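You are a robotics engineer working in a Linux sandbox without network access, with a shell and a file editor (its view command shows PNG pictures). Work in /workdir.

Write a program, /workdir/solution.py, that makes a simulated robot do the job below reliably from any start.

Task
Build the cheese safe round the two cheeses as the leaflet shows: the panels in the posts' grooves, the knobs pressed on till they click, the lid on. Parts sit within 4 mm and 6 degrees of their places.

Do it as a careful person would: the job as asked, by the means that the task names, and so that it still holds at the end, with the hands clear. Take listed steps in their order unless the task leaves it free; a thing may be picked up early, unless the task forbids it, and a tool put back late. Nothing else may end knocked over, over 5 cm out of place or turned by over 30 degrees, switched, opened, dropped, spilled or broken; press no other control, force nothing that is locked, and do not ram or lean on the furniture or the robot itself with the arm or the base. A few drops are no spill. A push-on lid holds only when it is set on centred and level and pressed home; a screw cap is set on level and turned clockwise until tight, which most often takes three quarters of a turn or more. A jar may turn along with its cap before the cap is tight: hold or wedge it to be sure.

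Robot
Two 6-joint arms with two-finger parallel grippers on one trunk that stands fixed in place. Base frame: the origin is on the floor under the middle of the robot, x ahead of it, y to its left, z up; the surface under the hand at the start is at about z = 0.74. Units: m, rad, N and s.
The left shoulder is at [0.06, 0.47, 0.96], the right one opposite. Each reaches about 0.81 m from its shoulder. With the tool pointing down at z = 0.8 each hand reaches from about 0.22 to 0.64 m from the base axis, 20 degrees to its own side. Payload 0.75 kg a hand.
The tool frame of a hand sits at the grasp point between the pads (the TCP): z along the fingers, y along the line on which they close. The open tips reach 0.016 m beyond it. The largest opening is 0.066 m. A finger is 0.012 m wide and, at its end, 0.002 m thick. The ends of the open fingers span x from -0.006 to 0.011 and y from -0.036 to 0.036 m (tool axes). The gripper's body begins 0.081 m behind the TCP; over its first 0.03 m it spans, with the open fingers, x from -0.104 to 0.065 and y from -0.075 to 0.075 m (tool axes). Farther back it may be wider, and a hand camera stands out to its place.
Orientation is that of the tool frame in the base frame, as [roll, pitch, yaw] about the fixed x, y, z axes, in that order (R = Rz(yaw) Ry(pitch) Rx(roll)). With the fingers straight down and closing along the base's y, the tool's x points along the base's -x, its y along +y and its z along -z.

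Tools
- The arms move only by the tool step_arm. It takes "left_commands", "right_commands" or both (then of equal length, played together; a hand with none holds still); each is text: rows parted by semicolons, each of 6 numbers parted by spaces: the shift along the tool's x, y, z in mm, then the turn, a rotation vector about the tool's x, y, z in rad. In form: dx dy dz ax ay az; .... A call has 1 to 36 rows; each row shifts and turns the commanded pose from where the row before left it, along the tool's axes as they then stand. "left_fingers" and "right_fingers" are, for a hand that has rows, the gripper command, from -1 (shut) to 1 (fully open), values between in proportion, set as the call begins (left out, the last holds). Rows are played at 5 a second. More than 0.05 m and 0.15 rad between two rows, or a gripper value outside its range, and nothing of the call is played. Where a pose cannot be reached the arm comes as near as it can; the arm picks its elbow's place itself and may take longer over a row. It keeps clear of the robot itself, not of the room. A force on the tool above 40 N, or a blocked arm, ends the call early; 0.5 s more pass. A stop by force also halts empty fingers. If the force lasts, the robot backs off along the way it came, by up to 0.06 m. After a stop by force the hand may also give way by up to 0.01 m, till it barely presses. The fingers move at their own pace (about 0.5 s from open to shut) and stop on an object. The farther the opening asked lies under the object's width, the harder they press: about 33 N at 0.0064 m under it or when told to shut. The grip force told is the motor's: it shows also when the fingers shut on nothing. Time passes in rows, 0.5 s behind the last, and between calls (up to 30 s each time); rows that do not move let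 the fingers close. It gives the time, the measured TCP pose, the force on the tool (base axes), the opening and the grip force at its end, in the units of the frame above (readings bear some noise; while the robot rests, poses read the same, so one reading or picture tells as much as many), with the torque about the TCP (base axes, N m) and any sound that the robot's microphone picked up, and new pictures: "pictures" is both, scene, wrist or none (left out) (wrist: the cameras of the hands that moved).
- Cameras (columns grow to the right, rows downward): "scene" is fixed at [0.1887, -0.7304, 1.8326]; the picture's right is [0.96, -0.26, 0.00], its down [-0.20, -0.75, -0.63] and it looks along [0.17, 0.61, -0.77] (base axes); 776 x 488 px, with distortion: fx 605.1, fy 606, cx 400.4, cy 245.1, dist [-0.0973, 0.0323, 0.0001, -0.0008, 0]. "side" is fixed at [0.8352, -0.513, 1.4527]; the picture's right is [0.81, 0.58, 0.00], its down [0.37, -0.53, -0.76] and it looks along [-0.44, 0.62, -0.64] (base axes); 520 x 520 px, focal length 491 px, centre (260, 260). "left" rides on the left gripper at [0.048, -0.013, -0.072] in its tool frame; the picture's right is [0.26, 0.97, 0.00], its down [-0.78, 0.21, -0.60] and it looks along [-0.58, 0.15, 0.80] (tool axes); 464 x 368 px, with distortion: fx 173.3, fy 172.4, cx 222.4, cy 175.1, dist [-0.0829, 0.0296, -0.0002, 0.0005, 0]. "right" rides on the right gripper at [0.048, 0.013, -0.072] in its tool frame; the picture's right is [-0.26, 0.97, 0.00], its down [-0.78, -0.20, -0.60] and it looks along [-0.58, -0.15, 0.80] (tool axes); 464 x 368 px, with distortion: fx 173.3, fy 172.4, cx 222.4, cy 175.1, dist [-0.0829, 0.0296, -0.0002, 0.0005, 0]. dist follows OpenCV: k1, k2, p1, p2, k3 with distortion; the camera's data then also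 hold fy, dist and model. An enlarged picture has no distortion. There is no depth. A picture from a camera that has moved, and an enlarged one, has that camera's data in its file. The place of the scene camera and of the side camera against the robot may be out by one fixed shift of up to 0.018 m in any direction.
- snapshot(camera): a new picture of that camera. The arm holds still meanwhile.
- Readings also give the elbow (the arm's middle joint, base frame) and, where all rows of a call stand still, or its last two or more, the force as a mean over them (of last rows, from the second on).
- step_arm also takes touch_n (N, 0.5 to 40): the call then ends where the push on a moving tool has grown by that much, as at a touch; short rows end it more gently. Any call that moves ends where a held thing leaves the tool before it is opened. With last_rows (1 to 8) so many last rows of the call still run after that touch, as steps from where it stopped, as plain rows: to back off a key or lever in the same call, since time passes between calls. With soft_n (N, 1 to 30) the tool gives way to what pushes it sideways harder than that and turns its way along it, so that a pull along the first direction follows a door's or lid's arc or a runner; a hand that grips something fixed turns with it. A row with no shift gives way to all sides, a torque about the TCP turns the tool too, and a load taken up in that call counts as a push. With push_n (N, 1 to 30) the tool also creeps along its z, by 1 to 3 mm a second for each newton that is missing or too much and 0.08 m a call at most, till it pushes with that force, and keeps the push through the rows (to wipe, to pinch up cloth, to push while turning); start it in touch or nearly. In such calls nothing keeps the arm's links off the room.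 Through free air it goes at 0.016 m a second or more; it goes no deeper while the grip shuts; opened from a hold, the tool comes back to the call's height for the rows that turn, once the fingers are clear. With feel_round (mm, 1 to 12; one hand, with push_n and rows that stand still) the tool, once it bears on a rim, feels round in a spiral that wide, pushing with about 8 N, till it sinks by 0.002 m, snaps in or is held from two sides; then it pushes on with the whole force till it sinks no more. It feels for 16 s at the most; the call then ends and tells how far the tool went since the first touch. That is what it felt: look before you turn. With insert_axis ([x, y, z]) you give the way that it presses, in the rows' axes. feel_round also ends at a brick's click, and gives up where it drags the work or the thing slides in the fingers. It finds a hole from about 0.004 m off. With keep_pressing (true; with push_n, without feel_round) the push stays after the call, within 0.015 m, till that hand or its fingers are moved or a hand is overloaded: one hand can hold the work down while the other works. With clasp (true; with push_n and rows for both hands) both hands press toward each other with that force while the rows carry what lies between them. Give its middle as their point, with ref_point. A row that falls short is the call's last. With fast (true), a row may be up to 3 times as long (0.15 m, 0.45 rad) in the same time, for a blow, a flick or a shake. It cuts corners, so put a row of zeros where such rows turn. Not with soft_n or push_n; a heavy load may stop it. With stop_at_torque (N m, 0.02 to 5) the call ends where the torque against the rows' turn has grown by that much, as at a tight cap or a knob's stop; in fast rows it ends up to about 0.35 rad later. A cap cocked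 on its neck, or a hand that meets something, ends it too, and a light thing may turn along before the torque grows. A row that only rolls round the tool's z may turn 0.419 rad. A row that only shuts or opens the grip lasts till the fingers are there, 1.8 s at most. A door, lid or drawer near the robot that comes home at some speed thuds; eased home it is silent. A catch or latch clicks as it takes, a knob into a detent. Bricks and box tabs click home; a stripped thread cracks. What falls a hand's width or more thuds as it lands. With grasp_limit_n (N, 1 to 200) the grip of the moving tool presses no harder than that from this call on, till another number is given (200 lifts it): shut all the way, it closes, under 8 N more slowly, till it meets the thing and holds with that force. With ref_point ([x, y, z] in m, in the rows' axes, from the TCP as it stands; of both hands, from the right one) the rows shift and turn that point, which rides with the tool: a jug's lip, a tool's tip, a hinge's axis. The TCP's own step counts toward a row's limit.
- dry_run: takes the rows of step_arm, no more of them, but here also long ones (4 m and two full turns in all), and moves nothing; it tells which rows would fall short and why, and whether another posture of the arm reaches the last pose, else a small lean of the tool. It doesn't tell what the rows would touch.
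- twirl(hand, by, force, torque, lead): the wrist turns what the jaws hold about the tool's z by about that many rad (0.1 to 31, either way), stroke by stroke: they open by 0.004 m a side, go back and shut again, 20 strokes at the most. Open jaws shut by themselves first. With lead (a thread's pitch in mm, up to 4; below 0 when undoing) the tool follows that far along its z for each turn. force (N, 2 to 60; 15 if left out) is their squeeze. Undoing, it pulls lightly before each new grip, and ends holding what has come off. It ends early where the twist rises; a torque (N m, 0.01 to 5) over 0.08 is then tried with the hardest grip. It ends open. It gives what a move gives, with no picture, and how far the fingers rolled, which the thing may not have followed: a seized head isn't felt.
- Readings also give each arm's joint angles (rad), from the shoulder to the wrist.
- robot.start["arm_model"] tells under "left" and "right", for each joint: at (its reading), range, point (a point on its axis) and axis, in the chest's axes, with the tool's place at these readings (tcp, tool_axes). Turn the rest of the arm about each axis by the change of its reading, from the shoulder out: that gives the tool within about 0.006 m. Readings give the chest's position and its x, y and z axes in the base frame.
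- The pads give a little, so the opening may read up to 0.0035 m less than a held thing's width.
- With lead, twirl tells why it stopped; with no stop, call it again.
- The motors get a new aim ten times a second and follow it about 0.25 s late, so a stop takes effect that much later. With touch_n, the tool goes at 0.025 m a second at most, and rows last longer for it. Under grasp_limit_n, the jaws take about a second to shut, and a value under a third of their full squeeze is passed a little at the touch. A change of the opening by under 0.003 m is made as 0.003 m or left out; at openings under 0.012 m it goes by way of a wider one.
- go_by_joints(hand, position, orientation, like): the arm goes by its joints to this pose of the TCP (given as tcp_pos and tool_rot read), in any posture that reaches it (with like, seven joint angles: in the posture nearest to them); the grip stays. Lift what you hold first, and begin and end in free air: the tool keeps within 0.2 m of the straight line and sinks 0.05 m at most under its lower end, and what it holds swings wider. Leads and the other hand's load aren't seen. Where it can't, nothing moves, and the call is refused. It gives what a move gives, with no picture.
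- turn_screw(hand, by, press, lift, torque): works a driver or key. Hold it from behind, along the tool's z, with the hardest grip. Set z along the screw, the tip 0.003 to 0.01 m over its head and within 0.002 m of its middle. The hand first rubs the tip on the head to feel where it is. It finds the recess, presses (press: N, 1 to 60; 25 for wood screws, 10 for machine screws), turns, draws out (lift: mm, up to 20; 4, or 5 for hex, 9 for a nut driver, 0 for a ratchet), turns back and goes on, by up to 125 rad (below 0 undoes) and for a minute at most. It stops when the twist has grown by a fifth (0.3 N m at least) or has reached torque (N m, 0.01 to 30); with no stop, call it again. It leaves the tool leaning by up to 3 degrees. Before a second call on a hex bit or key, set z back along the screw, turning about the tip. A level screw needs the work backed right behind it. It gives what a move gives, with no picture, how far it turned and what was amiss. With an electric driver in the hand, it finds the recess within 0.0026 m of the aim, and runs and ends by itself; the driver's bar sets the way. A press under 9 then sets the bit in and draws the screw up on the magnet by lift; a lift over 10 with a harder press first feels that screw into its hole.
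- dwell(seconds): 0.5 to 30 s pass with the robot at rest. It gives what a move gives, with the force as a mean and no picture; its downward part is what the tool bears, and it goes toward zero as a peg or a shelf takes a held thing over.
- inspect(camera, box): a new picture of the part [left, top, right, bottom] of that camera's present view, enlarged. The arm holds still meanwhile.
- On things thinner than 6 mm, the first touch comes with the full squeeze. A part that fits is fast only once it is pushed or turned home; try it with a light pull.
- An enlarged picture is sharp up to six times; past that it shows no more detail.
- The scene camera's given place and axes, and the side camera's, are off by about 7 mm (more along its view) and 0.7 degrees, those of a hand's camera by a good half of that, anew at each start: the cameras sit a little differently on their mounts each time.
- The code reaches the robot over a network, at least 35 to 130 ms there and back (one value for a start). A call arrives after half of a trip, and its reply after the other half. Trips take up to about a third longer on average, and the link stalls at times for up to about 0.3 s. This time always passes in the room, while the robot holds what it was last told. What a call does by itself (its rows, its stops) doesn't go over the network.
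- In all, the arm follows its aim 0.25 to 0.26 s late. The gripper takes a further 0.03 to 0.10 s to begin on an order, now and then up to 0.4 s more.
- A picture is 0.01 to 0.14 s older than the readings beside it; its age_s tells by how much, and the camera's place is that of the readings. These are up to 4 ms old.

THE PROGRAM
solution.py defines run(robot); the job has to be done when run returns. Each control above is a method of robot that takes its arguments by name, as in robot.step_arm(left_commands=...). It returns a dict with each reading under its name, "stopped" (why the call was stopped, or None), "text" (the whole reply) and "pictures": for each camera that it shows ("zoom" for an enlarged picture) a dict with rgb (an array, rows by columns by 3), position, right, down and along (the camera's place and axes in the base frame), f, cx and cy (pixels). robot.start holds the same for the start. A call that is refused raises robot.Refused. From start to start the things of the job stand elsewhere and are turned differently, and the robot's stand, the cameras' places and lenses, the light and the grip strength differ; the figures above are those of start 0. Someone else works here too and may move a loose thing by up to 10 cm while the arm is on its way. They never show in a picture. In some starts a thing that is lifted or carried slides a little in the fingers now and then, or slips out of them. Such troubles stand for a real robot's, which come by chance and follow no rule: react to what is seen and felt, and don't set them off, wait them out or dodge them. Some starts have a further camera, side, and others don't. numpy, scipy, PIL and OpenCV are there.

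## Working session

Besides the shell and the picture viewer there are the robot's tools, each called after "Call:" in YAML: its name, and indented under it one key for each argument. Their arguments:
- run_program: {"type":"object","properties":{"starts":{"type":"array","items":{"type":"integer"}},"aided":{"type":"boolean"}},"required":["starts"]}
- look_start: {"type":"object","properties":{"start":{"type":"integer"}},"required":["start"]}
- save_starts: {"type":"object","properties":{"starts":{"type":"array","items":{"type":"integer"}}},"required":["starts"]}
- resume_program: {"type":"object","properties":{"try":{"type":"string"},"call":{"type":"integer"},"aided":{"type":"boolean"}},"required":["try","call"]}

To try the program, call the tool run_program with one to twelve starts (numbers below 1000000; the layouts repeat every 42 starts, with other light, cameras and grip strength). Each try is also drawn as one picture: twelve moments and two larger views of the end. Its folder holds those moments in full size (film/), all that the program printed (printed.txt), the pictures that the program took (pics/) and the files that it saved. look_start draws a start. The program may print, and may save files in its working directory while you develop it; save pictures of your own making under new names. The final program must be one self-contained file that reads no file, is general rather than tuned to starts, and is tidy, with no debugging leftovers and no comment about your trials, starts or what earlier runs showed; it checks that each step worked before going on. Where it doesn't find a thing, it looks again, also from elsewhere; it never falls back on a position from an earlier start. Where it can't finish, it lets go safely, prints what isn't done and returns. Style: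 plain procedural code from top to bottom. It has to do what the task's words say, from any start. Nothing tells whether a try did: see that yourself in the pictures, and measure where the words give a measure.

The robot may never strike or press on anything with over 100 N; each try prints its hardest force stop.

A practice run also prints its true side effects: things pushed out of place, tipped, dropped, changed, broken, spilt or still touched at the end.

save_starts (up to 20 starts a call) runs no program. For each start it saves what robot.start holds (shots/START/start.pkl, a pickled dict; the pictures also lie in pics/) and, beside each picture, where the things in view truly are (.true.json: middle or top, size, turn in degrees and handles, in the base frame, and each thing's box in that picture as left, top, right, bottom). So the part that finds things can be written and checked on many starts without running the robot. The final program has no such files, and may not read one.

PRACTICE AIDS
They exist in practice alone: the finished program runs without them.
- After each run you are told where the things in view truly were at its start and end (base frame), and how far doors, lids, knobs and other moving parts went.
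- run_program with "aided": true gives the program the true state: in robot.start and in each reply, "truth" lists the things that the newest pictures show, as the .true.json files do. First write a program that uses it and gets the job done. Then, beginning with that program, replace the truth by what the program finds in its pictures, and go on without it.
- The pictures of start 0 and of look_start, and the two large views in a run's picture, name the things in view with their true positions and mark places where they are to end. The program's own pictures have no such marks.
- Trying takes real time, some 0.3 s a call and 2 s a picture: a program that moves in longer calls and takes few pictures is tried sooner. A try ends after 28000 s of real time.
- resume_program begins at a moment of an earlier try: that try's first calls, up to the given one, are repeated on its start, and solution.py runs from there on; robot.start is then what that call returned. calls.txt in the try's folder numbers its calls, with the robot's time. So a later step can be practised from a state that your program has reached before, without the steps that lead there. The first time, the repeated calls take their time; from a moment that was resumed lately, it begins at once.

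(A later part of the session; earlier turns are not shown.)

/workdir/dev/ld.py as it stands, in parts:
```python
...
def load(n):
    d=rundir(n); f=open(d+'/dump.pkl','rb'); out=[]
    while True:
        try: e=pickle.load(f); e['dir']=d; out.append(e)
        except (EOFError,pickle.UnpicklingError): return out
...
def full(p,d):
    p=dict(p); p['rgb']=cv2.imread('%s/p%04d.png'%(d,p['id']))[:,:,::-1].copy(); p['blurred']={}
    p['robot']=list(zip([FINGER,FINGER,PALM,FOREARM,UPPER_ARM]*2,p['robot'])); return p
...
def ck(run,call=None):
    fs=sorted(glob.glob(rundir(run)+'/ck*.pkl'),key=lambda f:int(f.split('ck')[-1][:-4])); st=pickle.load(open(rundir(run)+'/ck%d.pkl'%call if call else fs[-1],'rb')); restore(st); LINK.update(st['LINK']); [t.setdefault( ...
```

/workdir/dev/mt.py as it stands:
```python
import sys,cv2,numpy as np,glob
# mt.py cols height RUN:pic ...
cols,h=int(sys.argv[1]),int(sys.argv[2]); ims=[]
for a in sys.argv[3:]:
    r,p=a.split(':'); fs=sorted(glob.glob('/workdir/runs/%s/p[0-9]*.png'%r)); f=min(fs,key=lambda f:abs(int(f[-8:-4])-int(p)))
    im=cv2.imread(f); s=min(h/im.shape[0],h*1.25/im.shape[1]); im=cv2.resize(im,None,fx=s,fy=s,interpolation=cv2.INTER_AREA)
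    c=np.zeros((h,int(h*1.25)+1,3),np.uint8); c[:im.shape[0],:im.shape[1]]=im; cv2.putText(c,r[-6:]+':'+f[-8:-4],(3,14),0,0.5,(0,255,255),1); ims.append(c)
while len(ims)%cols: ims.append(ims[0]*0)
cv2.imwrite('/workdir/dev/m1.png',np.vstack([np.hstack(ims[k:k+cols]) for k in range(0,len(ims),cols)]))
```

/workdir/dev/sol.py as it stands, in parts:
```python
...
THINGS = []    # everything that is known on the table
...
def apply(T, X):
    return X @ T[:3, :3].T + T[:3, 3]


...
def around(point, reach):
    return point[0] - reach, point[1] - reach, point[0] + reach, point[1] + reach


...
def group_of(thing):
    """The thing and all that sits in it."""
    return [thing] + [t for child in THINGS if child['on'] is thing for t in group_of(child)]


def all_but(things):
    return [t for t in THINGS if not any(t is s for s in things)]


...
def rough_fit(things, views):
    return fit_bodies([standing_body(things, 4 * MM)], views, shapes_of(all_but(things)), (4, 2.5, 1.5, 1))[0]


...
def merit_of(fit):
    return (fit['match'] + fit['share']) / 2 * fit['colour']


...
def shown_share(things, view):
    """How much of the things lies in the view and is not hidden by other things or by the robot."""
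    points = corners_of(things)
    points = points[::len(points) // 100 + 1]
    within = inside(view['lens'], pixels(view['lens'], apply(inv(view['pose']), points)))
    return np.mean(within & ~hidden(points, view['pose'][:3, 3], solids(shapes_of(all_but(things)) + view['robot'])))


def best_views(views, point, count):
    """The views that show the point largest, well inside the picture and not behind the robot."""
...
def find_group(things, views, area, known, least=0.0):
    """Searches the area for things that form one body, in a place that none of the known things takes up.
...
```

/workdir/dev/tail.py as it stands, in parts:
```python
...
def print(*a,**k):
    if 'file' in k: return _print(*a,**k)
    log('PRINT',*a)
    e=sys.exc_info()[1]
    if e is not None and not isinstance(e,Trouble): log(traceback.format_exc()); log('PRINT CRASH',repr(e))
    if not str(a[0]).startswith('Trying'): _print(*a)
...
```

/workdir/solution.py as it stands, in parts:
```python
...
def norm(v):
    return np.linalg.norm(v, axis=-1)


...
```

```bash
cd /workdir/dev && cat ld.py; cat > t81.py <<'EOF'
from ld import *
run='039_start298'
D=load(run); ck(run)
E=[e for e in D if e['tag']=='pic' and e['pic'] and 257<=e['call']<=259]
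V=[full(e['pic'],e['dir']) for e in E]; THINGS[:]=E[-1]['things']
G=group_of(next(t for t in THINGS if t['kind']=='panel_rack'))
print(G[0]['pose'][:3,3])
for v in V:
    f=rough_fit(G,[v]); p=G[0]['pose'][:3,3]
    print(v['name'],{k:round(float(f[k]),2) for k in ('match','share','colour','count')},'moved',(apply(f['motion'],p)-p).round(4)*1000,'shown',shown_share(G,v))
here=rough_fit(G,best_views(V,p,5)); print({k:round(float(here[k]),2) for k in ('match','share','colour','count')},merit_of(here),(apply(here['motion'],p)-p).round(4)*1000)
m=find_group(G,V,around(p,.135),all_but(G),merit_of(here)); print(m,G[0]['pose'][:3,3]*1000)
for v in V:
    f=rough_fit(G,[v]); p=G[0]['pose'][:3,3]
    print(v['name'],{k:round(float(f[k]),2) for k in ('match','share','colour','count')},'moved',(apply(f['motion'],p)-p).round(4)*1000,'shown',shown_share(G,v))
EOF
python t81.py; cd ..; python dev/mt.py 3 400 039_start298:257 039_start298:258 039_start298:259
```

```text
import sys,pickle,glob,copy,cv2,numpy as np,time
sys.path.insert(0,'/workdir/dev')
import sol
from sol import *
from mont import montage
np.set_printoptions(linewidth=200,suppress=True,precision=2)
def rundir(n): return sorted(glob.glob('/workdir/runs/%s'%n if '_start' in n else '/workdir/runs/*_start%s'%n))[-1]
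def load(n):
    d=rundir(n); f=open(d+'/dump.pkl','rb'); out=[]
    while True:
        try: e=pickle.load(f); e['dir']=d; out.append(e)
        except (EOFError,pickle.UnpicklingError): return out
def restore(st):
    st=copy.deepcopy(st)
    for k in ('ARM','CAMERA','ROOM'): getattr(sol,k).clear(); getattr(sol,k).update(st[k])
    sol.THINGS[:]=st['THINGS']
def full(p,d):
    p=dict(p); p['rgb']=cv2.imread('%s/p%04d.png'%(d,p['id']))[:,:,::-1].copy(); p['blurred']={}
    p['robot']=list(zip([FINGER,FINGER,PALM,FOREARM,UPPER_ARM]*2,p['robot'])); return p
def overlay(p,items,others=(),sc=1,im=None,col=(255,255,0)):
    im=cv2.resize(p['rgb'][:,:,::-1],None,fx=sc,fy=sc,interpolation=cv2.INTER_CUBIC).copy() if im is None else im
    if items:
        X,uv,n,t=edge_samples(list(items),p,list(others),3000)
        for u in (uv+.5)*sc-.5: cv2.circle(im,(int(round(u[0]*16)),int(round(u[1]*16))),9,col,-1,cv2.LINE_AA,4)
    return im
def wire(p,shape,T,im,sc=1,col=(0,255,255)):
    for u in (pixels(p['lens'],apply(inv(p['pose'])@T,shape['points']))+.5)*sc-.5:
        if abs(u).max()<5000: cv2.circle(im,(int(round(u[0]*16)),int(round(u[1]*16))),9,col,-1,cv2.LINE_AA,4)
def ck(run,call=None):
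    fs=sorted(glob.glob(rundir(run)+'/ck*.pkl'),key=lambda f:int(f.split('ck')[-1][:-4])); st=pickle.load(open(rundir(run)+'/ck%d.pkl'%call if call else fs[-1],'rb')); restore(st); LINK.update(st['LINK']); [t.setdefault(k,False) for t in THINGS for k in ('turned','cramped','shaken')]; return st
[ 0.4  -0.11  0.74]
left {'match': 0.0, 'share': 0.0, 'colour': 0.0, 'count': 0.0} moved [0. 0. 0.] shown 0.0
scene {'match': 0.0, 'share': 0.0, 'colour': 0.0, 'count': 0.0} moved [0. 0. 0.] shown 0.013888888888888888
side {'match': 0.73, 'share': 0.76, 'colour': 0.54, 'count': 221.0} moved [-0.3  1.6 -1.5] shown 0.5833333333333334
{'match': 0.73, 'share': 0.76, 'colour': 0.54, 'count': 221.0} 0.4031143707097425 [-0.3  1.6 -1.5]
0.1502801485794765 [ 408.25 -104.26  737.18]
left {'match': 0.0, 'share': 0.0, 'colour': 0.0, 'count': 0.0} moved [0. 0. 0.] shown 0.0
scene {'match': 0.0, 'share': 0.0, 'colour': 0.0, 'count': 0.0} moved [0. 0. 0.] shown 0.2361111111111111
side {'match': 0.76, 'share': 0.78, 'colour': 0.58, 'count': 207.0} moved [-0.2  1.4 -0.9] shown 0.4722222222222222
```

```bash
cd /workdir && python dev/build.py final && python dev/lint.py && md5sum solution.py && cp solution.py dev/bak/solution_final_040.py && tail -20 solution.py
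```

```text
2856 lines
imports ok
unused ['run'] twice []
2857 [(120, 0), (125, 0), (130, 0), (135, 0), (140, 0)]
8c7ceafcb141af23f2b54a7a2d69a002  solution.py
        missing = len(seats) - sum(t['kind'] == kind and t['seated'] for t in THINGS)
        undone += ['%d of %d %ss not in place' % (missing, len(seats), kind)] * (missing > 0)
    silent = len(silent_knobs())
    return undone + ['%d knobs have not clicked' % silent] * (silent > 0)


def run(robot):
    try:
        set_up(robot)
        get_ready()
        build()
    except Exception as trouble:
        print('Giving up: %s.' % trouble)
    for hand in HANDS:
        try:
            stand_clear(hand)
        except Exception as trouble:
            print('The %s arm could not stand clear: %s.' % (hand, trouble))
    undone = left_to_do()
    print('Not done: %s.' % '; '.join(undone) if undone else 'The cheese safe is built.')
```

Call:
run_program:
  starts: [40,41,300,301,302,303,304,305,306,307]

```text
start 40: the program ran to its end; ended at 1825 s after 1479 calls; force stops 0; side effects: none; picture: runs/040_start40/film.png
truly, at the start (base frame, m): cheese safe base middle [0.54, 0.05, 0.754], turned -90.0 degrees; grooved corner post middle [0.395, 0.369, 0.823], turned -90.0 degrees; grooved corner post middle [0.395, 0.313, 0.823], turned 180.0 degrees; grooved corner post middle [0.395, 0.257, 0.823], turned 180.0 degrees; grooved corner post middle [0.395, 0.201, 0.823], turned 0.0 degrees; gauze panel middle [0.401, -0.166, 0.802], turned -92.0 degrees; gauze panel middle [0.443, -0.167, 0.802], turned -92.0 degrees; gauze panel middle [0.485, -0.169, 0.802], turned -92.0 degrees; gauze panel middle [0.527, -0.171, 0.802], turned -92.0 degrees; small clay saucer middle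 [0.427, 0.479, 0.75], turned 106.0 degrees; small hard cheese middle [0.398, -0.327, 0.762], turned -93.0 degrees; small clay saucer middle [0.664, 0.494, 0.75], turned -19.0 degrees; small hard cheese middle [0.532, -0.324, 0.762], turned 160.0 degrees; top frame middle [0.567, 0.301, 0.746], turned -93.0 degrees; green safe lid middle [0.674, -0.257, 0.758], turned 7.0 degrees; red corner knob middle [0.337, 0.238, 0.751], turned -180.0 degrees
truly, at the end (base frame, m): cheese safe base middle [0.547, 0.351, 0.754], turned -73.0 degrees; grooved corner post middle [0.654, 0.294, 0.829], turned 107.0 degrees; grooved corner post middle [0.604, 0.457, 0.829], turned -163.0 degrees; grooved corner post middle [0.441, 0.408, 0.829], turned -73.0 degrees; grooved corner post middle [0.491, 0.245, 0.829], turned 16.0 degrees; gauze panel middle [0.629, 0.376, 0.825], turned -73.0 degrees; gauze panel middle [0.466, 0.327, 0.825], turned -73.0 degrees; gauze panel middle [0.572, 0.27, 0.825], turned 16.0 degrees; gauze panel middle [0.523, 0.432, 0.825], turned 17.0 degrees; small clay saucer middle [0.508, 0.37, 0.76], turned 13.0 degrees; small hard cheese middle [0.585, 0.33, 0.777], turned -127.0 degrees; small clay saucer middle [0.585, 0.33, 0.76], turned -11.0 degrees; small hard cheese middle [0.509, 0.371, 0.777], turned -173.0 degrees; top frame middle [0.548, 0.351, 0.89], turned -73.0 degrees; green safe lid middle [0.547, 0.35, 0.907], turned 17.0 degrees; red corner knob middle [0.442, 0.408, 0.907], turned -175.0 degrees
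The cheese safe is built.

start 41: the program ran to its end; ended at 1811 s after 1380 calls; force stops 0; side effects: none; picture: runs/040_start41/film.png
truly, at the start (base frame, m): cheese safe base middle [0.564, 0.228, 0.754], turned -89.0 degrees; grooved corner post middle [0.406, 0.515, 0.823], turned -88.0 degrees; grooved corner post middle [0.408, 0.459, 0.823], turned -178.0 degrees; grooved corner post middle [0.409, 0.403, 0.823], turned -178.0 degrees; grooved corner post middle [0.411, 0.347, 0.823], turned 2.0 degrees; gauze panel middle [0.369, -0.029, 0.802], turned -81.0 degrees; gauze panel middle [0.411, -0.023, 0.802], turned -81.0 degrees; gauze panel middle [0.452, -0.016, 0.802], turned -81.0 degrees; gauze panel middle [0.494, -0.01, 0.802], turned -81.0 degrees; small clay saucer middle [0.394, 0.68, 0.75], turned 175.0 degrees; small hard cheese middle [0.573, -0.035, 0.762], turned 159.0 degrees; small clay saucer middle [0.651, 0.688, 0.75], turned -152.0 degrees; small hard cheese middle [0.396, -0.203, 0.762], turned 94.0 degrees; top frame middle [0.582, 0.487, 0.746], turned -83.0 degrees; green safe lid middle [0.722, -0.163, 0.758], turned 30.0 degrees; red corner knob middle [0.41, 0.219, 0.751], turned 178.0 degrees
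truly, at the end (base frame, m): cheese safe base middle [0.57, 0.367, 0.754], turned -72.0 degrees; grooved corner post middle [0.625, 0.474, 0.829], turned -162.0 degrees; grooved corner post middle [0.677, 0.312, 0.829], turned 109.0 degrees; grooved corner post middle [0.463, 0.421, 0.829], turned -72.0 degrees; grooved corner post middle [0.516, 0.26, 0.829], turned 18.0 degrees; gauze panel middle [0.544, 0.447, 0.825], turned 18.0 degrees; gauze panel middle [0.49, 0.341, 0.825], turned -72.0 degrees; gauze panel middle [0.596, 0.285, 0.825], turned 18.0 degrees; gauze panel middle [0.651, 0.393, 0.825], turned -72.0 degrees; small clay saucer middle [0.608, 0.346, 0.76], turned 160.0 degrees; small hard cheese middle [0.609, 0.346, 0.777], turned -74.0 degrees; small clay saucer middle [0.532, 0.386, 0.76], turned -82.0 degrees; small hard cheese middle [0.531, 0.387, 0.777], turned 21.0 degrees; top frame middle [0.571, 0.367, 0.89], turned -72.0 degrees; green safe lid middle [0.57, 0.367, 0.907], turned 108.0 degrees; red corner knob middle [0.516, 0.26, 0.907], turned -166.0 degrees
Trying again: no way to bring a post into place.
The cheese safe is built.

start 300: the program ran to its end; ended at 1717 s after 1333 calls; force stops 0; side effects: none; picture: runs/040_start300/film.png
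truly, at the start (base frame, m): cheese safe base middle [0.524, 0.152, 0.754], turned 93.0 degrees; grooved corner post middle [0.327, 0.514, 0.823], turned -88.0 degrees; grooved corner post middle [0.329, 0.458, 0.823], turned -178.0 degrees; grooved corner post middle [0.33, 0.402, 0.823], turned -178.0 degrees; grooved corner post middle [0.332, 0.346, 0.823], turned 2.0 degrees; gauze panel middle [0.329, -0.124, 0.802], turned -76.0 degrees; gauze panel middle [0.37, -0.113, 0.802], turned -76.0 degrees; gauze panel middle [0.411, -0.103, 0.802], turned -76.0 degrees; gauze panel middle [0.451, -0.092, 0.802], turned -76.0 degrees; small clay saucer middle [0.448, 0.611, 0.75], turned 22.0 degrees; small hard cheese middle [0.402, -0.333, 0.762], turned -133.0 degrees; small clay saucer middle [0.334, 0.703, 0.75], turned 103.0 degrees; small hard cheese middle [0.701, -0.246, 0.762], turned 94.0 degrees; top frame middle [0.501, 0.393, 0.746], turned -88.0 degrees; green safe lid middle [0.58, -0.078, 0.758], turned -90.0 degrees; red corner knob middle [0.327, 0.18, 0.751], turned -125.0 degrees
truly, at the end (base frame, m): cheese safe base middle [0.484, 0.419, 0.754], turned 93.0 degrees; grooved corner post middle [0.566, 0.508, 0.829], turned -178.0 degrees; grooved corner post middle [0.573, 0.338, 0.829], turned 92.0 degrees; grooved corner post middle [0.396, 0.5, 0.829], turned -88.0 degrees; grooved corner post middle [0.403, 0.33, 0.829], turned 3.0 degrees; gauze panel middle [0.481, 0.504, 0.825], turned 3.0 degrees; gauze panel middle [0.488, 0.333, 0.825], turned 3.0 degrees; gauze panel middle [0.57, 0.423, 0.825], turned -87.0 degrees; gauze panel middle [0.4, 0.415, 0.825], turned -88.0 degrees; small clay saucer middle [0.515, 0.389,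 0.76], turned -67.0 degrees; small hard cheese middle [0.516, 0.389, 0.777], turned -120.0 degrees; small clay saucer middle [0.451, 0.448, 0.76], turned 75.0 degrees; small hard cheese middle [0.453, 0.449, 0.777], turned 149.0 degrees; top frame middle [0.484, 0.419, 0.89], turned -88.0 degrees; green safe lid middle [0.484, 0.418, 0.907], turned -88.0 degrees; red corner knob middle [0.396, 0.5, 0.907], turned -63.0 degrees
The cheese safe is built.

start 301: the program ran to its end; ended at 1833 s after 1503 calls; force stops 0; side effects: none; picture: runs/040_start301/film.png
truly, at the start (base frame, m): cheese safe base middle [0.494, 0.181, 0.754], turned -98.0 degrees; grooved corner post middle [0.367, 0.541, 0.823], turned -84.0 degrees; grooved corner post middle [0.373, 0.486, 0.823], turned -174.0 degrees; grooved corner post middle [0.379, 0.43, 0.823], turned -174.0 degrees; grooved corner post middle [0.385, 0.375, 0.823], turned 6.0 degrees; gauze panel middle [0.321, -0.038, 0.802], turned -92.0 degrees; gauze panel middle [0.363, -0.04, 0.802], turned -92.0 degrees; gauze panel middle [0.405, -0.041, 0.802], turned -92.0 degrees; gauze panel middle [0.447, -0.043, 0.802], turned -92.0 degrees; small clay saucer middle [0.354, 0.659, 0.75], turned 4.0 degrees; small hard cheese middle [0.621, -0.156, 0.762], turned 55.0 degrees; small clay saucer middle [0.47, 0.688, 0.75], turned 135.0 degrees; small hard cheese middle [0.466, -0.315, 0.762], turned -65.0 degrees; top frame middle [0.538, 0.459, 0.746], turned -92.0 degrees; green safe lid middle [0.58, -0.028, 0.758], turned -90.0 degrees; red corner knob middle [0.297, 0.221, 0.751], turned -92.0 degrees
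truly, at the end (base frame, m): cheese safe base middle [0.527, 0.367, 0.754], turned -84.0 degrees; grooved corner post middle [0.62, 0.29, 0.829], turned 96.0 degrees; grooved corner post middle [0.603, 0.46, 0.829], turned -174.0 degrees; grooved corner post middle [0.434, 0.443, 0.829], turned -84.0 degrees; grooved corner post middle [0.451, 0.274, 0.829], turned 6.0 degrees; gauze panel middle [0.518, 0.451, 0.825], turned 6.0 degrees; gauze panel middle [0.535, 0.282, 0.825], turned 5.0 degrees; gauze panel middle [0.442, 0.359, 0.825], turned -84.0 degrees; gauze panel middle [0.612, 0.375, 0.825], turned -84.0 degrees; small clay saucer middle [0.493, 0.397, 0.76], turned -84.0 degrees; small hard cheese middle [0.56, 0.338, 0.777], turned 93.0 degrees; small clay saucer middle [0.56, 0.34, 0.76], turned 92.0 degrees; small hard cheese middle [0.492, 0.393, 0.777], turned -52.0 degrees; top frame middle [0.527, 0.367, 0.89], turned -84.0 degrees; green safe lid middle [0.527, 0.366, 0.907], turned -84.0 degrees; red corner knob middle [0.434, 0.443, 0.907], turned -63.0 degrees
Trying again: the knob has moved.
Trying again: the cheese does not sit right.
Trying again: a straight move is out of reach.
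The cheese safe is built.

start 302: the program ran to its end; ended at 1869 s after 1506 calls; force stops 0; side effects: none; picture: runs/040_start302/film.png
truly, at the start (base frame, m): cheese safe base middle [0.49, 0.137, 0.754], turned -91.0 degrees; grooved corner post middle [0.354, 0.489, 0.823], turned -95.0 degrees; grooved corner post middle [0.348, 0.433, 0.823], turned 175.0 degrees; grooved corner post middle [0.343, 0.377, 0.823], turned 175.0 degrees; grooved corner post middle [0.338, 0.322, 0.823], turned -5.0 degrees; gauze panel middle [0.318, -0.103, 0.802], turned -94.0 degrees; gauze panel middle [0.36, -0.105, 0.802], turned -94.0 degrees; gauze panel middle [0.402, -0.108, 0.802], turned -94.0 degrees; gauze panel middle [0.444, -0.111, 0.802], turned -94.0 degrees; small clay saucer middle [0.452, 0.707, 0.75], turned -33.0 degrees; small hard cheese middle [0.331, -0.307, 0.762], turned 85.0 degrees; small clay saucer middle [0.638, 0.617, 0.75], turned 112.0 degrees; small hard cheese middle [0.468, -0.335, 0.762], turned -13.0 degrees; top frame middle [0.546, 0.388, 0.746], turned -86.0 degrees; green safe lid middle [0.633, -0.102, 0.758], turned -1.0 degrees; red corner knob middle [0.36, 0.161, 0.751], turned -92.0 degrees
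truly, at the end (base frame, m): cheese safe base middle [0.493, 0.434, 0.754], turned -96.0 degrees; grooved corner post middle [0.586, 0.51, 0.829], turned 174.0 degrees; grooved corner post middle [0.4, 0.358, 0.829], turned -6.0 degrees; grooved corner post middle [0.417, 0.527, 0.829], turned -96.0 degrees; grooved corner post middle [0.57, 0.341, 0.829], turned 84.0 degrees; gauze panel middle [0.502, 0.519, 0.825], turned -6.0 degrees; gauze panel middle [0.485, 0.349, 0.825], turned -6.0 degrees; gauze panel middle [0.578, 0.425, 0.825], turned 85.0 degrees; gauze panel middle [0.409, 0.443, 0.825], turned -96.0 degrees; small clay saucer middle [0.52, 0.401, 0.76], turned -129.0 degrees; small hard cheese middle [0.464, 0.47, 0.777], turned -149.0 degrees; small clay saucer middle [0.464, 0.467, 0.76], turned 157.0 degrees; small hard cheese middle [0.521, 0.401, 0.777], turned 10.0 degrees; top frame middle [0.493, 0.434, 0.89], turned -96.0 degrees; green safe lid middle [0.492, 0.433, 0.907], turned 84.0 degrees; red corner knob middle [0.4, 0.358, 0.907], turned -58.0 degrees
The cheese safe is built.

start 303: the program ran to its end; ended at 1782 s after 1501 calls; force stops 0; side effects: none; picture: runs/040_start303/film.png
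truly, at the start (base frame, m): cheese safe base middle [0.474, 0.161, 0.754], turned -90.0 degrees; grooved corner post middle [0.378, 0.473, 0.823], turned -95.0 degrees; grooved corner post middle [0.373, 0.417, 0.823], turned 175.0 degrees; grooved corner post middle [0.368, 0.362, 0.823], turned 175.0 degrees; grooved corner post middle [0.363, 0.306, 0.823], turned -5.0 degrees; gauze panel middle [0.343, -0.094, 0.802], turned -88.0 degrees; gauze panel middle [0.385, -0.092, 0.802], turned -88.0 degrees; gauze panel middle [0.427, -0.091, 0.802], turned -88.0 degrees; gauze panel middle [0.469, -0.09, 0.802], turned -88.0 degrees; small clay saucer middle [0.36, 0.669, 0.75], turned -118.0 degrees; small hard cheese middle [0.344, -0.264, 0.762], turned 146.0 degrees; small clay saucer middle [0.472, 0.581, 0.75], turned -163.0 degrees; small hard cheese middle [0.528, -0.28, 0.762], turned 46.0 degrees; top frame middle [0.579, 0.398, 0.746], turned -92.0 degrees; green safe lid middle [0.591, -0.046, 0.758], turned 101.0 degrees; red corner knob middle [0.341, 0.251, 0.751], turned -91.0 degrees
truly, at the end (base frame, m): cheese safe base middle [0.513, 0.348, 0.754], turned -95.0 degrees; grooved corner post middle [0.605, 0.425, 0.829], turned 174.0 degrees; grooved corner post middle [0.59, 0.255, 0.829], turned 85.0 degrees; grooved corner post middle [0.436, 0.44, 0.829], turned -95.0 degrees; grooved corner post middle [0.42, 0.271, 0.829], turned -6.0 degrees; gauze panel middle [0.52, 0.433, 0.825], turned -5.0 degrees; gauze panel middle [0.504, 0.263, 0.825], turned -5.0 degrees; gauze panel middle [0.597, 0.34, 0.825], turned -95.0 degrees; gauze panel middle [0.429, 0.356, 0.825], turned -95.0 degrees; small clay saucer middle [0.485, 0.382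, 0.76], turned -172.0 degrees; small hard cheese middle [0.484, 0.383, 0.777], turned 111.0 degrees; small clay saucer middle [0.539, 0.314, 0.76], turned 140.0 degrees; small hard cheese middle [0.54, 0.313, 0.777], turned 90.0 degrees; top frame middle [0.513, 0.348, 0.89], turned 175.0 degrees; green safe lid middle [0.513, 0.347, 0.907], turned 85.0 degrees; red corner knob middle [0.589, 0.255, 0.907], turned 135.0 degrees
Trying again: a straight move is out of reach.
The cheese safe is built.

start 304: the program ran to its end; ended at 1749 s after 1406 calls; force stops 0; side effects: none; picture: runs/040_start304/film.png
truly, at the start (base frame, m): cheese safe base middle [0.502, 0.203, 0.754], turned -89.0 degrees; grooved corner post middle [0.366, 0.53, 0.823], turned -84.0 degrees; grooved corner post middle [0.371, 0.474, 0.823], turned -174.0 degrees; grooved corner post middle [0.377, 0.418, 0.823], turned -174.0 degrees; grooved corner post middle [0.383, 0.363, 0.823], turned 6.0 degrees; gauze panel middle [0.338, -0.028, 0.802], turned -83.0 degrees; gauze panel middle [0.38, -0.023, 0.802], turned -83.0 degrees; gauze panel middle [0.422, -0.017, 0.802], turned -83.0 degrees; gauze panel middle [0.463, -0.012, 0.802], turned -83.0 degrees; small clay saucer middle [0.342, 0.717, 0.75], turned -12.0 degrees; small hard cheese middle [0.41, -0.223, 0.762], turned 138.0 degrees; small clay saucer middle [0.588, 0.729, 0.75], turned -146.0 degrees; small hard cheese middle [0.633, -0.147, 0.762], turned 149.0 degrees; top frame middle [0.531, 0.49, 0.746], turned -93.0 degrees; green safe lid middle [0.581, -0.023, 0.758], turned -91.0 degrees; red corner knob middle [0.294, 0.532, 0.751], turned 157.0 degrees
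truly, at the end (base frame, m): cheese safe base middle [0.52, 0.407, 0.754], turned -85.0 degrees; grooved corner post middle [0.597, 0.499, 0.829], turned -175.0 degrees; grooved corner post middle [0.612, 0.33, 0.829], turned 95.0 degrees; grooved corner post middle [0.428, 0.485, 0.829], turned -85.0 degrees; grooved corner post middle [0.442, 0.315, 0.829], turned 5.0 degrees; gauze panel middle [0.513, 0.492, 0.825], turned 5.0 degrees; gauze panel middle [0.527, 0.322, 0.825], turned 5.0 degrees; gauze panel middle [0.436, 0.4, 0.825], turned -85.0 degrees; gauze panel middle [0.605, 0.415, 0.825], turned -85.0 degrees; small clay saucer middle [0.553, 0.378, 0.76], turned -77.0 degrees; small hard cheese middle [0.554, 0.378, 0.777], turned 113.0 degrees; small clay saucer middle [0.485, 0.436, 0.76], turned -109.0 degrees; small hard cheese middle [0.485, 0.436, 0.777], turned -154.0 degrees; top frame middle [0.52, 0.407, 0.89], turned -85.0 degrees; green safe lid middle [0.52, 0.406, 0.907], turned -85.0 degrees; red corner knob middle [0.428, 0.485, 0.907], turned 153.0 degrees
The cheese safe is built.

start 305: the program ran to its end; ended at 1880 s after 1518 calls; force stops 0; side effects: none; picture: runs/040_start305/film.png
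truly, at the start (base frame, m): cheese safe base middle [0.492, 0.036, 0.754], turned -81.0 degrees; grooved corner post middle [0.331, 0.415, 0.823], turned -88.0 degrees; grooved corner post middle [0.333, 0.359, 0.823], turned -178.0 degrees; grooved corner post middle [0.334, 0.303, 0.823], turned -178.0 degrees; grooved corner post middle [0.336, 0.247, 0.823], turned 2.0 degrees; gauze panel middle [0.33, -0.221, 0.802], turned -90.0 degrees; gauze panel middle [0.372, -0.221, 0.802], turned -90.0 degrees; gauze panel middle [0.414, -0.221, 0.802], turned -90.0 degrees; gauze panel middle [0.456, -0.222, 0.802], turned -90.0 degrees; small clay saucer middle [0.576, 0.478, 0.75], turned -11.0 degrees; small hard cheese middle [0.347, -0.45, 0.762], turned -174.0 degrees; small clay saucer middle [0.45, 0.472, 0.75], turned 167.0 degrees; small hard cheese middle [0.625, -0.345, 0.762], turned 71.0 degrees; top frame middle [0.526, 0.277, 0.746], turned -95.0 degrees; green safe lid middle [0.574, -0.174, 0.758], turned -88.0 degrees; red corner knob middle [0.336, 0.162, 0.751], turned -128.0 degrees
truly, at the end (base frame, m): cheese safe base middle [0.491, 0.244, 0.754], turned -88.0 degrees; grooved corner post middle [0.573, 0.332, 0.829], turned -178.0 degrees; grooved corner post middle [0.58, 0.162, 0.829], turned 92.0 degrees; grooved corner post middle [0.403, 0.325, 0.829], turned -88.0 degrees; grooved corner post middle [0.41, 0.155, 0.829], turned 2.0 degrees; gauze panel middle [0.577, 0.246, 0.825], turned 92.0 degrees; gauze panel middle [0.406, 0.24, 0.825], turned -88.0 degrees; gauze panel middle [0.494, 0.159, 0.825], turned 2.0 degrees; gauze panel middle [0.489, 0.328, 0.825], turned 2.0 degrees; small clay saucer middle [0.522, 0.214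, 0.76], turned 0.0 degrees; small hard cheese middle [0.522, 0.214, 0.777], turned -84.0 degrees; small clay saucer middle [0.459, 0.274, 0.76], turned 117.0 degrees; top frame middle [0.492, 0.243, 0.89], turned -88.0 degrees; green safe lid middle [0.491, 0.244, 0.907], turned -88.0 degrees; red corner knob middle [0.58, 0.162, 0.907], turned 86.0 degrees; red corner knob middle [0.573, 0.332, 0.907], turned -74.0 degrees
The cheese safe is built.

start 306: the program ran to its end; ended at 1821 s after 1488 calls; force stops 0; side effects: none; picture: runs/040_start306/film.png
truly, at the start (base frame, m): cheese safe base middle [0.495, 0.095, 0.754], turned 87.0 degrees; grooved corner post middle [0.28, 0.438, 0.823], turned -88.0 degrees; grooved corner post middle [0.281, 0.382, 0.823], turned -178.0 degrees; grooved corner post middle [0.283, 0.326, 0.823], turned -178.0 degrees; grooved corner post middle [0.285, 0.27, 0.823], turned 2.0 degrees; gauze panel middle [0.285, -0.14, 0.802], turned -85.0 degrees; gauze panel middle [0.327, -0.137, 0.802], turned -85.0 degrees; gauze panel middle [0.369, -0.133, 0.802], turned -85.0 degrees; gauze panel middle [0.41, -0.13, 0.802], turned -85.0 degrees; small clay saucer middle [0.316, 0.559, 0.75], turned 106.0 degrees; small hard cheese middle [0.508, -0.247, 0.762], turned -68.0 degrees; small clay saucer middle [0.543, 0.526, 0.75], turned 24.0 degrees; small hard cheese middle [0.404, -0.281, 0.762], turned 97.0 degrees; top frame middle [0.502, 0.326, 0.746], turned -175.0 degrees; green safe lid middle [0.539, -0.12, 0.758], turned -87.0 degrees; red corner knob middle [0.35, 0.176, 0.751], turned 34.0 degrees
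truly, at the end (base frame, m): cheese safe base middle [0.468, 0.28, 0.754], turned 92.0 degrees; grooved corner post middle [0.556, 0.198, 0.829], turned 93.0 degrees; grooved corner post middle [0.55, 0.368, 0.829], turned -178.0 degrees; grooved corner post middle [0.38, 0.361, 0.829], turned -88.0 degrees; grooved corner post middle [0.386, 0.191, 0.829], turned 2.0 degrees; gauze panel middle [0.465, 0.365, 0.825], turned 2.0 degrees; gauze panel middle [0.471, 0.194, 0.825], turned 2.0 degrees; gauze panel middle [0.552, 0.283, 0.825], turned -88.0 degrees; gauze panel middle [0.383, 0.276, 0.825], turned -88.0 degrees; small clay saucer middle [0.435, 0.31, 0.76], turned 19.0 degrees; small hard cheese middle [0.501, 0.248, 0.777], turned -115.0 degrees; small clay saucer middle [0.498, 0.249, 0.76], turned -62.0 degrees; small hard cheese middle [0.435, 0.31, 0.777], turned 109.0 degrees; top frame middle [0.468, 0.28, 0.89], turned -178.0 degrees; green safe lid middle [0.467, 0.28, 0.907], turned -88.0 degrees; red corner knob middle [0.556, 0.198, 0.907], turned -55.0 degrees
Trying again: the cheese has moved.
The cheese safe is built.

start 307: the program ran to its end; ended at 1798 s after 1448 calls; force stops 0; side effects: none; picture: runs/040_start307/film.png
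truly, at the start (base frame, m): cheese safe base middle [0.487, 0.106, 0.754], turned -90.0 degrees; grooved corner post middle [0.368, 0.444, 0.823], turned -95.0 degrees; grooved corner post middle [0.363, 0.388, 0.823], turned 175.0 degrees; grooved corner post middle [0.358, 0.332, 0.823], turned 175.0 degrees; grooved corner post middle [0.353, 0.276, 0.823], turned -5.0 degrees; gauze panel middle [0.329, -0.119, 0.802], turned -91.0 degrees; gauze panel middle [0.371, -0.12, 0.802], turned -91.0 degrees; gauze panel middle [0.413, -0.121, 0.802], turned -91.0 degrees; gauze panel middle [0.455, -0.121, 0.802], turned -91.0 degrees; small clay saucer middle [0.444, 0.622, 0.75], turned 122.0 degrees; small hard cheese middle [0.51, -0.298, 0.762], turned -170.0 degrees; small clay saucer middle [0.65, 0.547, 0.75], turned 91.0 degrees; small hard cheese middle [0.426, -0.393, 0.762], turned 124.0 degrees; top frame middle [0.537, 0.338, 0.746], turned -91.0 degrees; green safe lid middle [0.586, -0.146, 0.758], turned -87.0 degrees; red corner knob middle [0.353, 0.134, 0.751], turned 127.0 degrees
truly, at the end (base frame, m): cheese safe base middle [0.503, 0.354, 0.754], turned -95.0 degrees; grooved corner post middle [0.58, 0.262, 0.829], turned 85.0 degrees; grooved corner post middle [0.595, 0.43, 0.829], turned 175.0 degrees; grooved corner post middle [0.426, 0.446, 0.829], turned -95.0 degrees; grooved corner post middle [0.41, 0.277, 0.829], turned -6.0 degrees; gauze panel middle [0.51, 0.439, 0.825], turned -5.0 degrees; gauze panel middle [0.419, 0.362, 0.825], turned -95.0 degrees; gauze panel middle [0.587, 0.346, 0.825], turned -95.0 degrees; gauze panel middle [0.494, 0.269, 0.825], turned -5.0 degrees; small clay saucer middle [0.529, 0.321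, 0.76], turned 84.0 degrees; small hard cheese middle [0.53, 0.321, 0.777], turned -147.0 degrees; small clay saucer middle [0.474, 0.386, 0.76], turned 137.0 degrees; small hard cheese middle [0.475, 0.386, 0.777], turned -130.0 degrees; top frame middle [0.503, 0.354, 0.89], turned -95.0 degrees; green safe lid middle [0.503, 0.354, 0.907], turned -95.0 degrees; red corner knob middle [0.41, 0.277, 0.907], turned 142.0 degrees
The cheese safe is built.
```

```bash
cd /workdir && md5sum solution.py && cat > /tmp/chk.py <<'EOF'
import numpy as np
D={
40:((540+7,351,-73),dict(post=[(654,294,107),(604,457,-163),(441,408,-73),(491,245,16)],panel=[(629,376,-73),(466,327,-73),(572,270,16),(523,432,17)],saucer=[(508,370),(585,330)],cheese=[(585,330),(509,371)],frame=[(548,351,-73)],lid=[(547,350,17)],knob=[(442,408)])),
41:((570,367,-72),dict(post=[(625,474,-162),(677,312,109),(463,421,-72),(516,260,18)],panel=[(544,447,18),(490,341,-72),(596,285,18),(651,393,-72)],saucer=[(608,346),(532,386)],cheese=[(609,346),(531,387)],frame=[(571,367,-72)],lid=[(570,367,108)],knob=[(516,260)])),
300:((484,419,93),dict(post=[(566,508,-178),(573,338,92),(396,500,-88),(403,330,3)],panel=[(481,504,3),(488,333,3),(570,423,-87),(400,415,-88)],saucer=[(515,389),(451,448)],cheese=[(516,389),(453,449)],frame=[(484,419,-88)],lid=[(484,418,-88)],knob=[(396,500)])),
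301:((527,367,-84),dict(post=[(620,290,96),(603,460,-174),(434,443,-84),(451,274,6)],panel=[(518,451,6),(535,282,5),(442,359,-84),(612,375,-84)],saucer=[(493,397),(560,340)],cheese=[(560,338),(492,393)],frame=[(527,367,-84)],lid=[(527,366,-84)],knob=[(434,443)])),
302:((493,434,-96),dict(post=[(586,510,174),(400,358,-6),(417,527,-96),(570,341,84)],panel=[(502,519,-6),(485,349,-6),(578,425,85),(409,443,-96)],saucer=[(520,401),(464,467)],cheese=[(464,470),(521,401)],frame=[(493,434,-96)],lid=[(492,433,84)],knob=[(400,358)])),
303:((513,348,-95),dict(post=[(605,425,174),(590,255,85),(436,440,-95),(420,271,-6)],panel=[(520,433,-5),(504,263,-5),(597,340,-95),(429,356,-95)],saucer=[(485,382),(539,314)],cheese=[(484,383),(540,313)],frame=[(513,348,175)],lid=[(513,347,85)],knob=[(589,255)])),
304:((520,407,-85),dict(post=[(597,499,-175),(612,330,95),(428,485,-85),(442,315,5)],panel=[(513,492,5),(527,322,5),(436,400,-85),(605,415,-85)],saucer=[(553,378),(485,436)],cheese=[(554,378),(485,436)],frame=[(520,407,-85)],lid=[(520,406,-85)],knob=[(428,485)])),
305:((491,244,-88),dict(post=[(573,332,-178),(580,162,92),(403,325,-88),(410,155,2)],panel=[(577,246,92),(406,240,-88),(494,159,2),(489,328,2)],saucer=[(522,214),(459,274)],cheese=[(522,214)],frame=[(492,243,-88)],lid=[(491,244,-88)],knob=[(580,162),(573,332)])),
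306:((468,280,92),dict(post=[(556,198,93),(550,368,-178),(380,361,-88),(386,191,2)],panel=[(465,365,2),(471,194,2),(552,283,-88),(383,276,-88)],saucer=[(435,310),(498,249)],cheese=[(501,248),(435,310)],frame=[(468,280,-178)],lid=[(467,280,-88)],knob=[(556,198)])),
307:((503,354,-95),dict(post=[(580,262,85),(595,430,175),(426,446,-95),(410,277,-6)],panel=[(510,439,-5),(419,362,-95),(587,346,-95),(494,269,-5)],saucer=[(529,321),(474,386)],cheese=[(530,321),(475,386)],frame=[(503,354,-95)],lid=[(503,354,-95)],knob=[(410,277)]))}
C=[(85*i,85*j) for i in(1,-1) for j in(1,-1)]; S=dict(post=C,knob=C,panel=[(85,0),(-85,0),(0,85),(0,-85)],saucer=[(31,31),(-31,-31)],cheese=[(31,31),(-31,-31)],frame=[(0,0)],lid=[(0,0)])
for s,(b,P) in D.items():
    a=np.radians(b[2]); R=np.array([[np.cos(a),np.sin(a)],[-np.sin(a),np.cos(a)]])
    off={k:max(min(np.linalg.norm(R@(np.array(p[:2])-b[:2])-q) for q in np.array(S[k])) for p in v) for k,v in P.items()}
    ang=max(abs((p[2]-b[2]+45)%90-45) for v in P.values() for p in v if len(p)==3)
    rel=max(min(np.linalg.norm(np.subtract(c,q)) for q in P['saucer']) for c in P['cheese'])
    print(s,{k:round(float(v),1) for k,v in off.items()},'turn',ang,'cheese-saucer %.1f'%rel)
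EOF
python /tmp/chk.py; ls runs/040_start305 runs/040_start305/film; ls runs/040_start305/pics | wc -l; ls runs/040_start305/pics | tail -8; for d in runs/040_*; do echo $d $(grep -c -i "left the tool\|stopped" $d/calls.txt); done; grep -h -i "stop" runs/040_*/calls.txt | cut -d' ' -f4- | sed 's/[0-9]\+/N/g' | sort | uniq -c
```

```text
8c7ceafcb141af23f2b54a7a2d69a002  solution.py
40 {'post': 1.0, 'panel': 0.9, 'saucer': 1.6, 'cheese': 0.9, 'frame': 1.0, 'lid': 1.0, 'knob': 1.3} turn 1 cheese-saucer 1.4
41 {'post': 0.6, 'panel': 1.2, 'saucer': 1.5, 'cheese': 1.1, 'frame': 1.0, 'lid': 0.0, 'knob': 0.6} turn 1 cheese-saucer 1.4
300 {'post': 1.6, 'panel': 1.5, 'saucer': 1.7, 'cheese': 1.7, 'frame': 0.0, 'lid': 1.0, 'knob': 1.4} turn 1 cheese-saucer 2.2
301 {'post': 1.4, 'panel': 1.0, 'saucer': 2.4, 'cheese': 1.8, 'frame': 0.0, 'lid': 1.0, 'knob': 0.5} turn 1 cheese-saucer 4.1
302 {'post': 1.4, 'panel': 1.0, 'saucer': 1.8, 'cheese': 2.4, 'frame': 0.0, 'lid': 1.4, 'knob': 0.5} turn 1 cheese-saucer 3.0
303 {'post': 1.0, 'panel': 1.6, 'saucer': 2.2, 'cheese': 1.8, 'frame': 0.0, 'lid': 1.0, 'knob': 1.6} turn 1 cheese-saucer 1.4
304 {'post': 0.7, 'panel': 0.8, 'saucer': 1.6, 'cheese': 1.6, 'frame': 0.0, 'lid': 1.0, 'knob': 0.7} turn 0 cheese-saucer 1.0
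305 {'post': 1.5, 'panel': 1.4, 'saucer': 1.1, 'cheese': 1.1, 'frame': 1.4, 'lid': 0.0, 'knob': 1.1} turn 0 cheese-saucer 0.0
306 {'post': 1.1, 'panel': 1.1, 'saucer': 2.3, 'cheese': 2.3, 'frame': 0.0, 'lid': 1.0, 'knob': 0.1} turn 1 cheese-saucer 3.2
307 {'post': 1.3, 'panel': 1.6, 'saucer': 2.3, 'cheese': 1.6, 'frame': 0.0, 'lid': 0.0, 'knob': 1.0} turn 1 cheese-saucer 1.0
runs/040_start305:
calls.txt
film
film.png
pics
printed.txt
solution.py

runs/040_start305/film:
00_0s.png
01_87s.png
02_193s.png
03_369s.png
04_577s.png
05_707s.png
06_852s.png
07_1021s.png
08_1368s.png
09_1579s.png
10_1760s.png
11_1880s.png
1206
989_zoom.json
989_zoom.png
990_zoom.json
990_zoom.png
995_zoom.json
995_zoom.png
998_zoom.json
998_zoom.png
runs/040_start300 0
runs/040_start301 0
runs/040_start302 0
runs/040_start303 0
runs/040_start304 0
runs/040_start305 0
runs/040_start306 0
runs/040_start307 0
runs/040_start40 0
runs/040_start41 0
```

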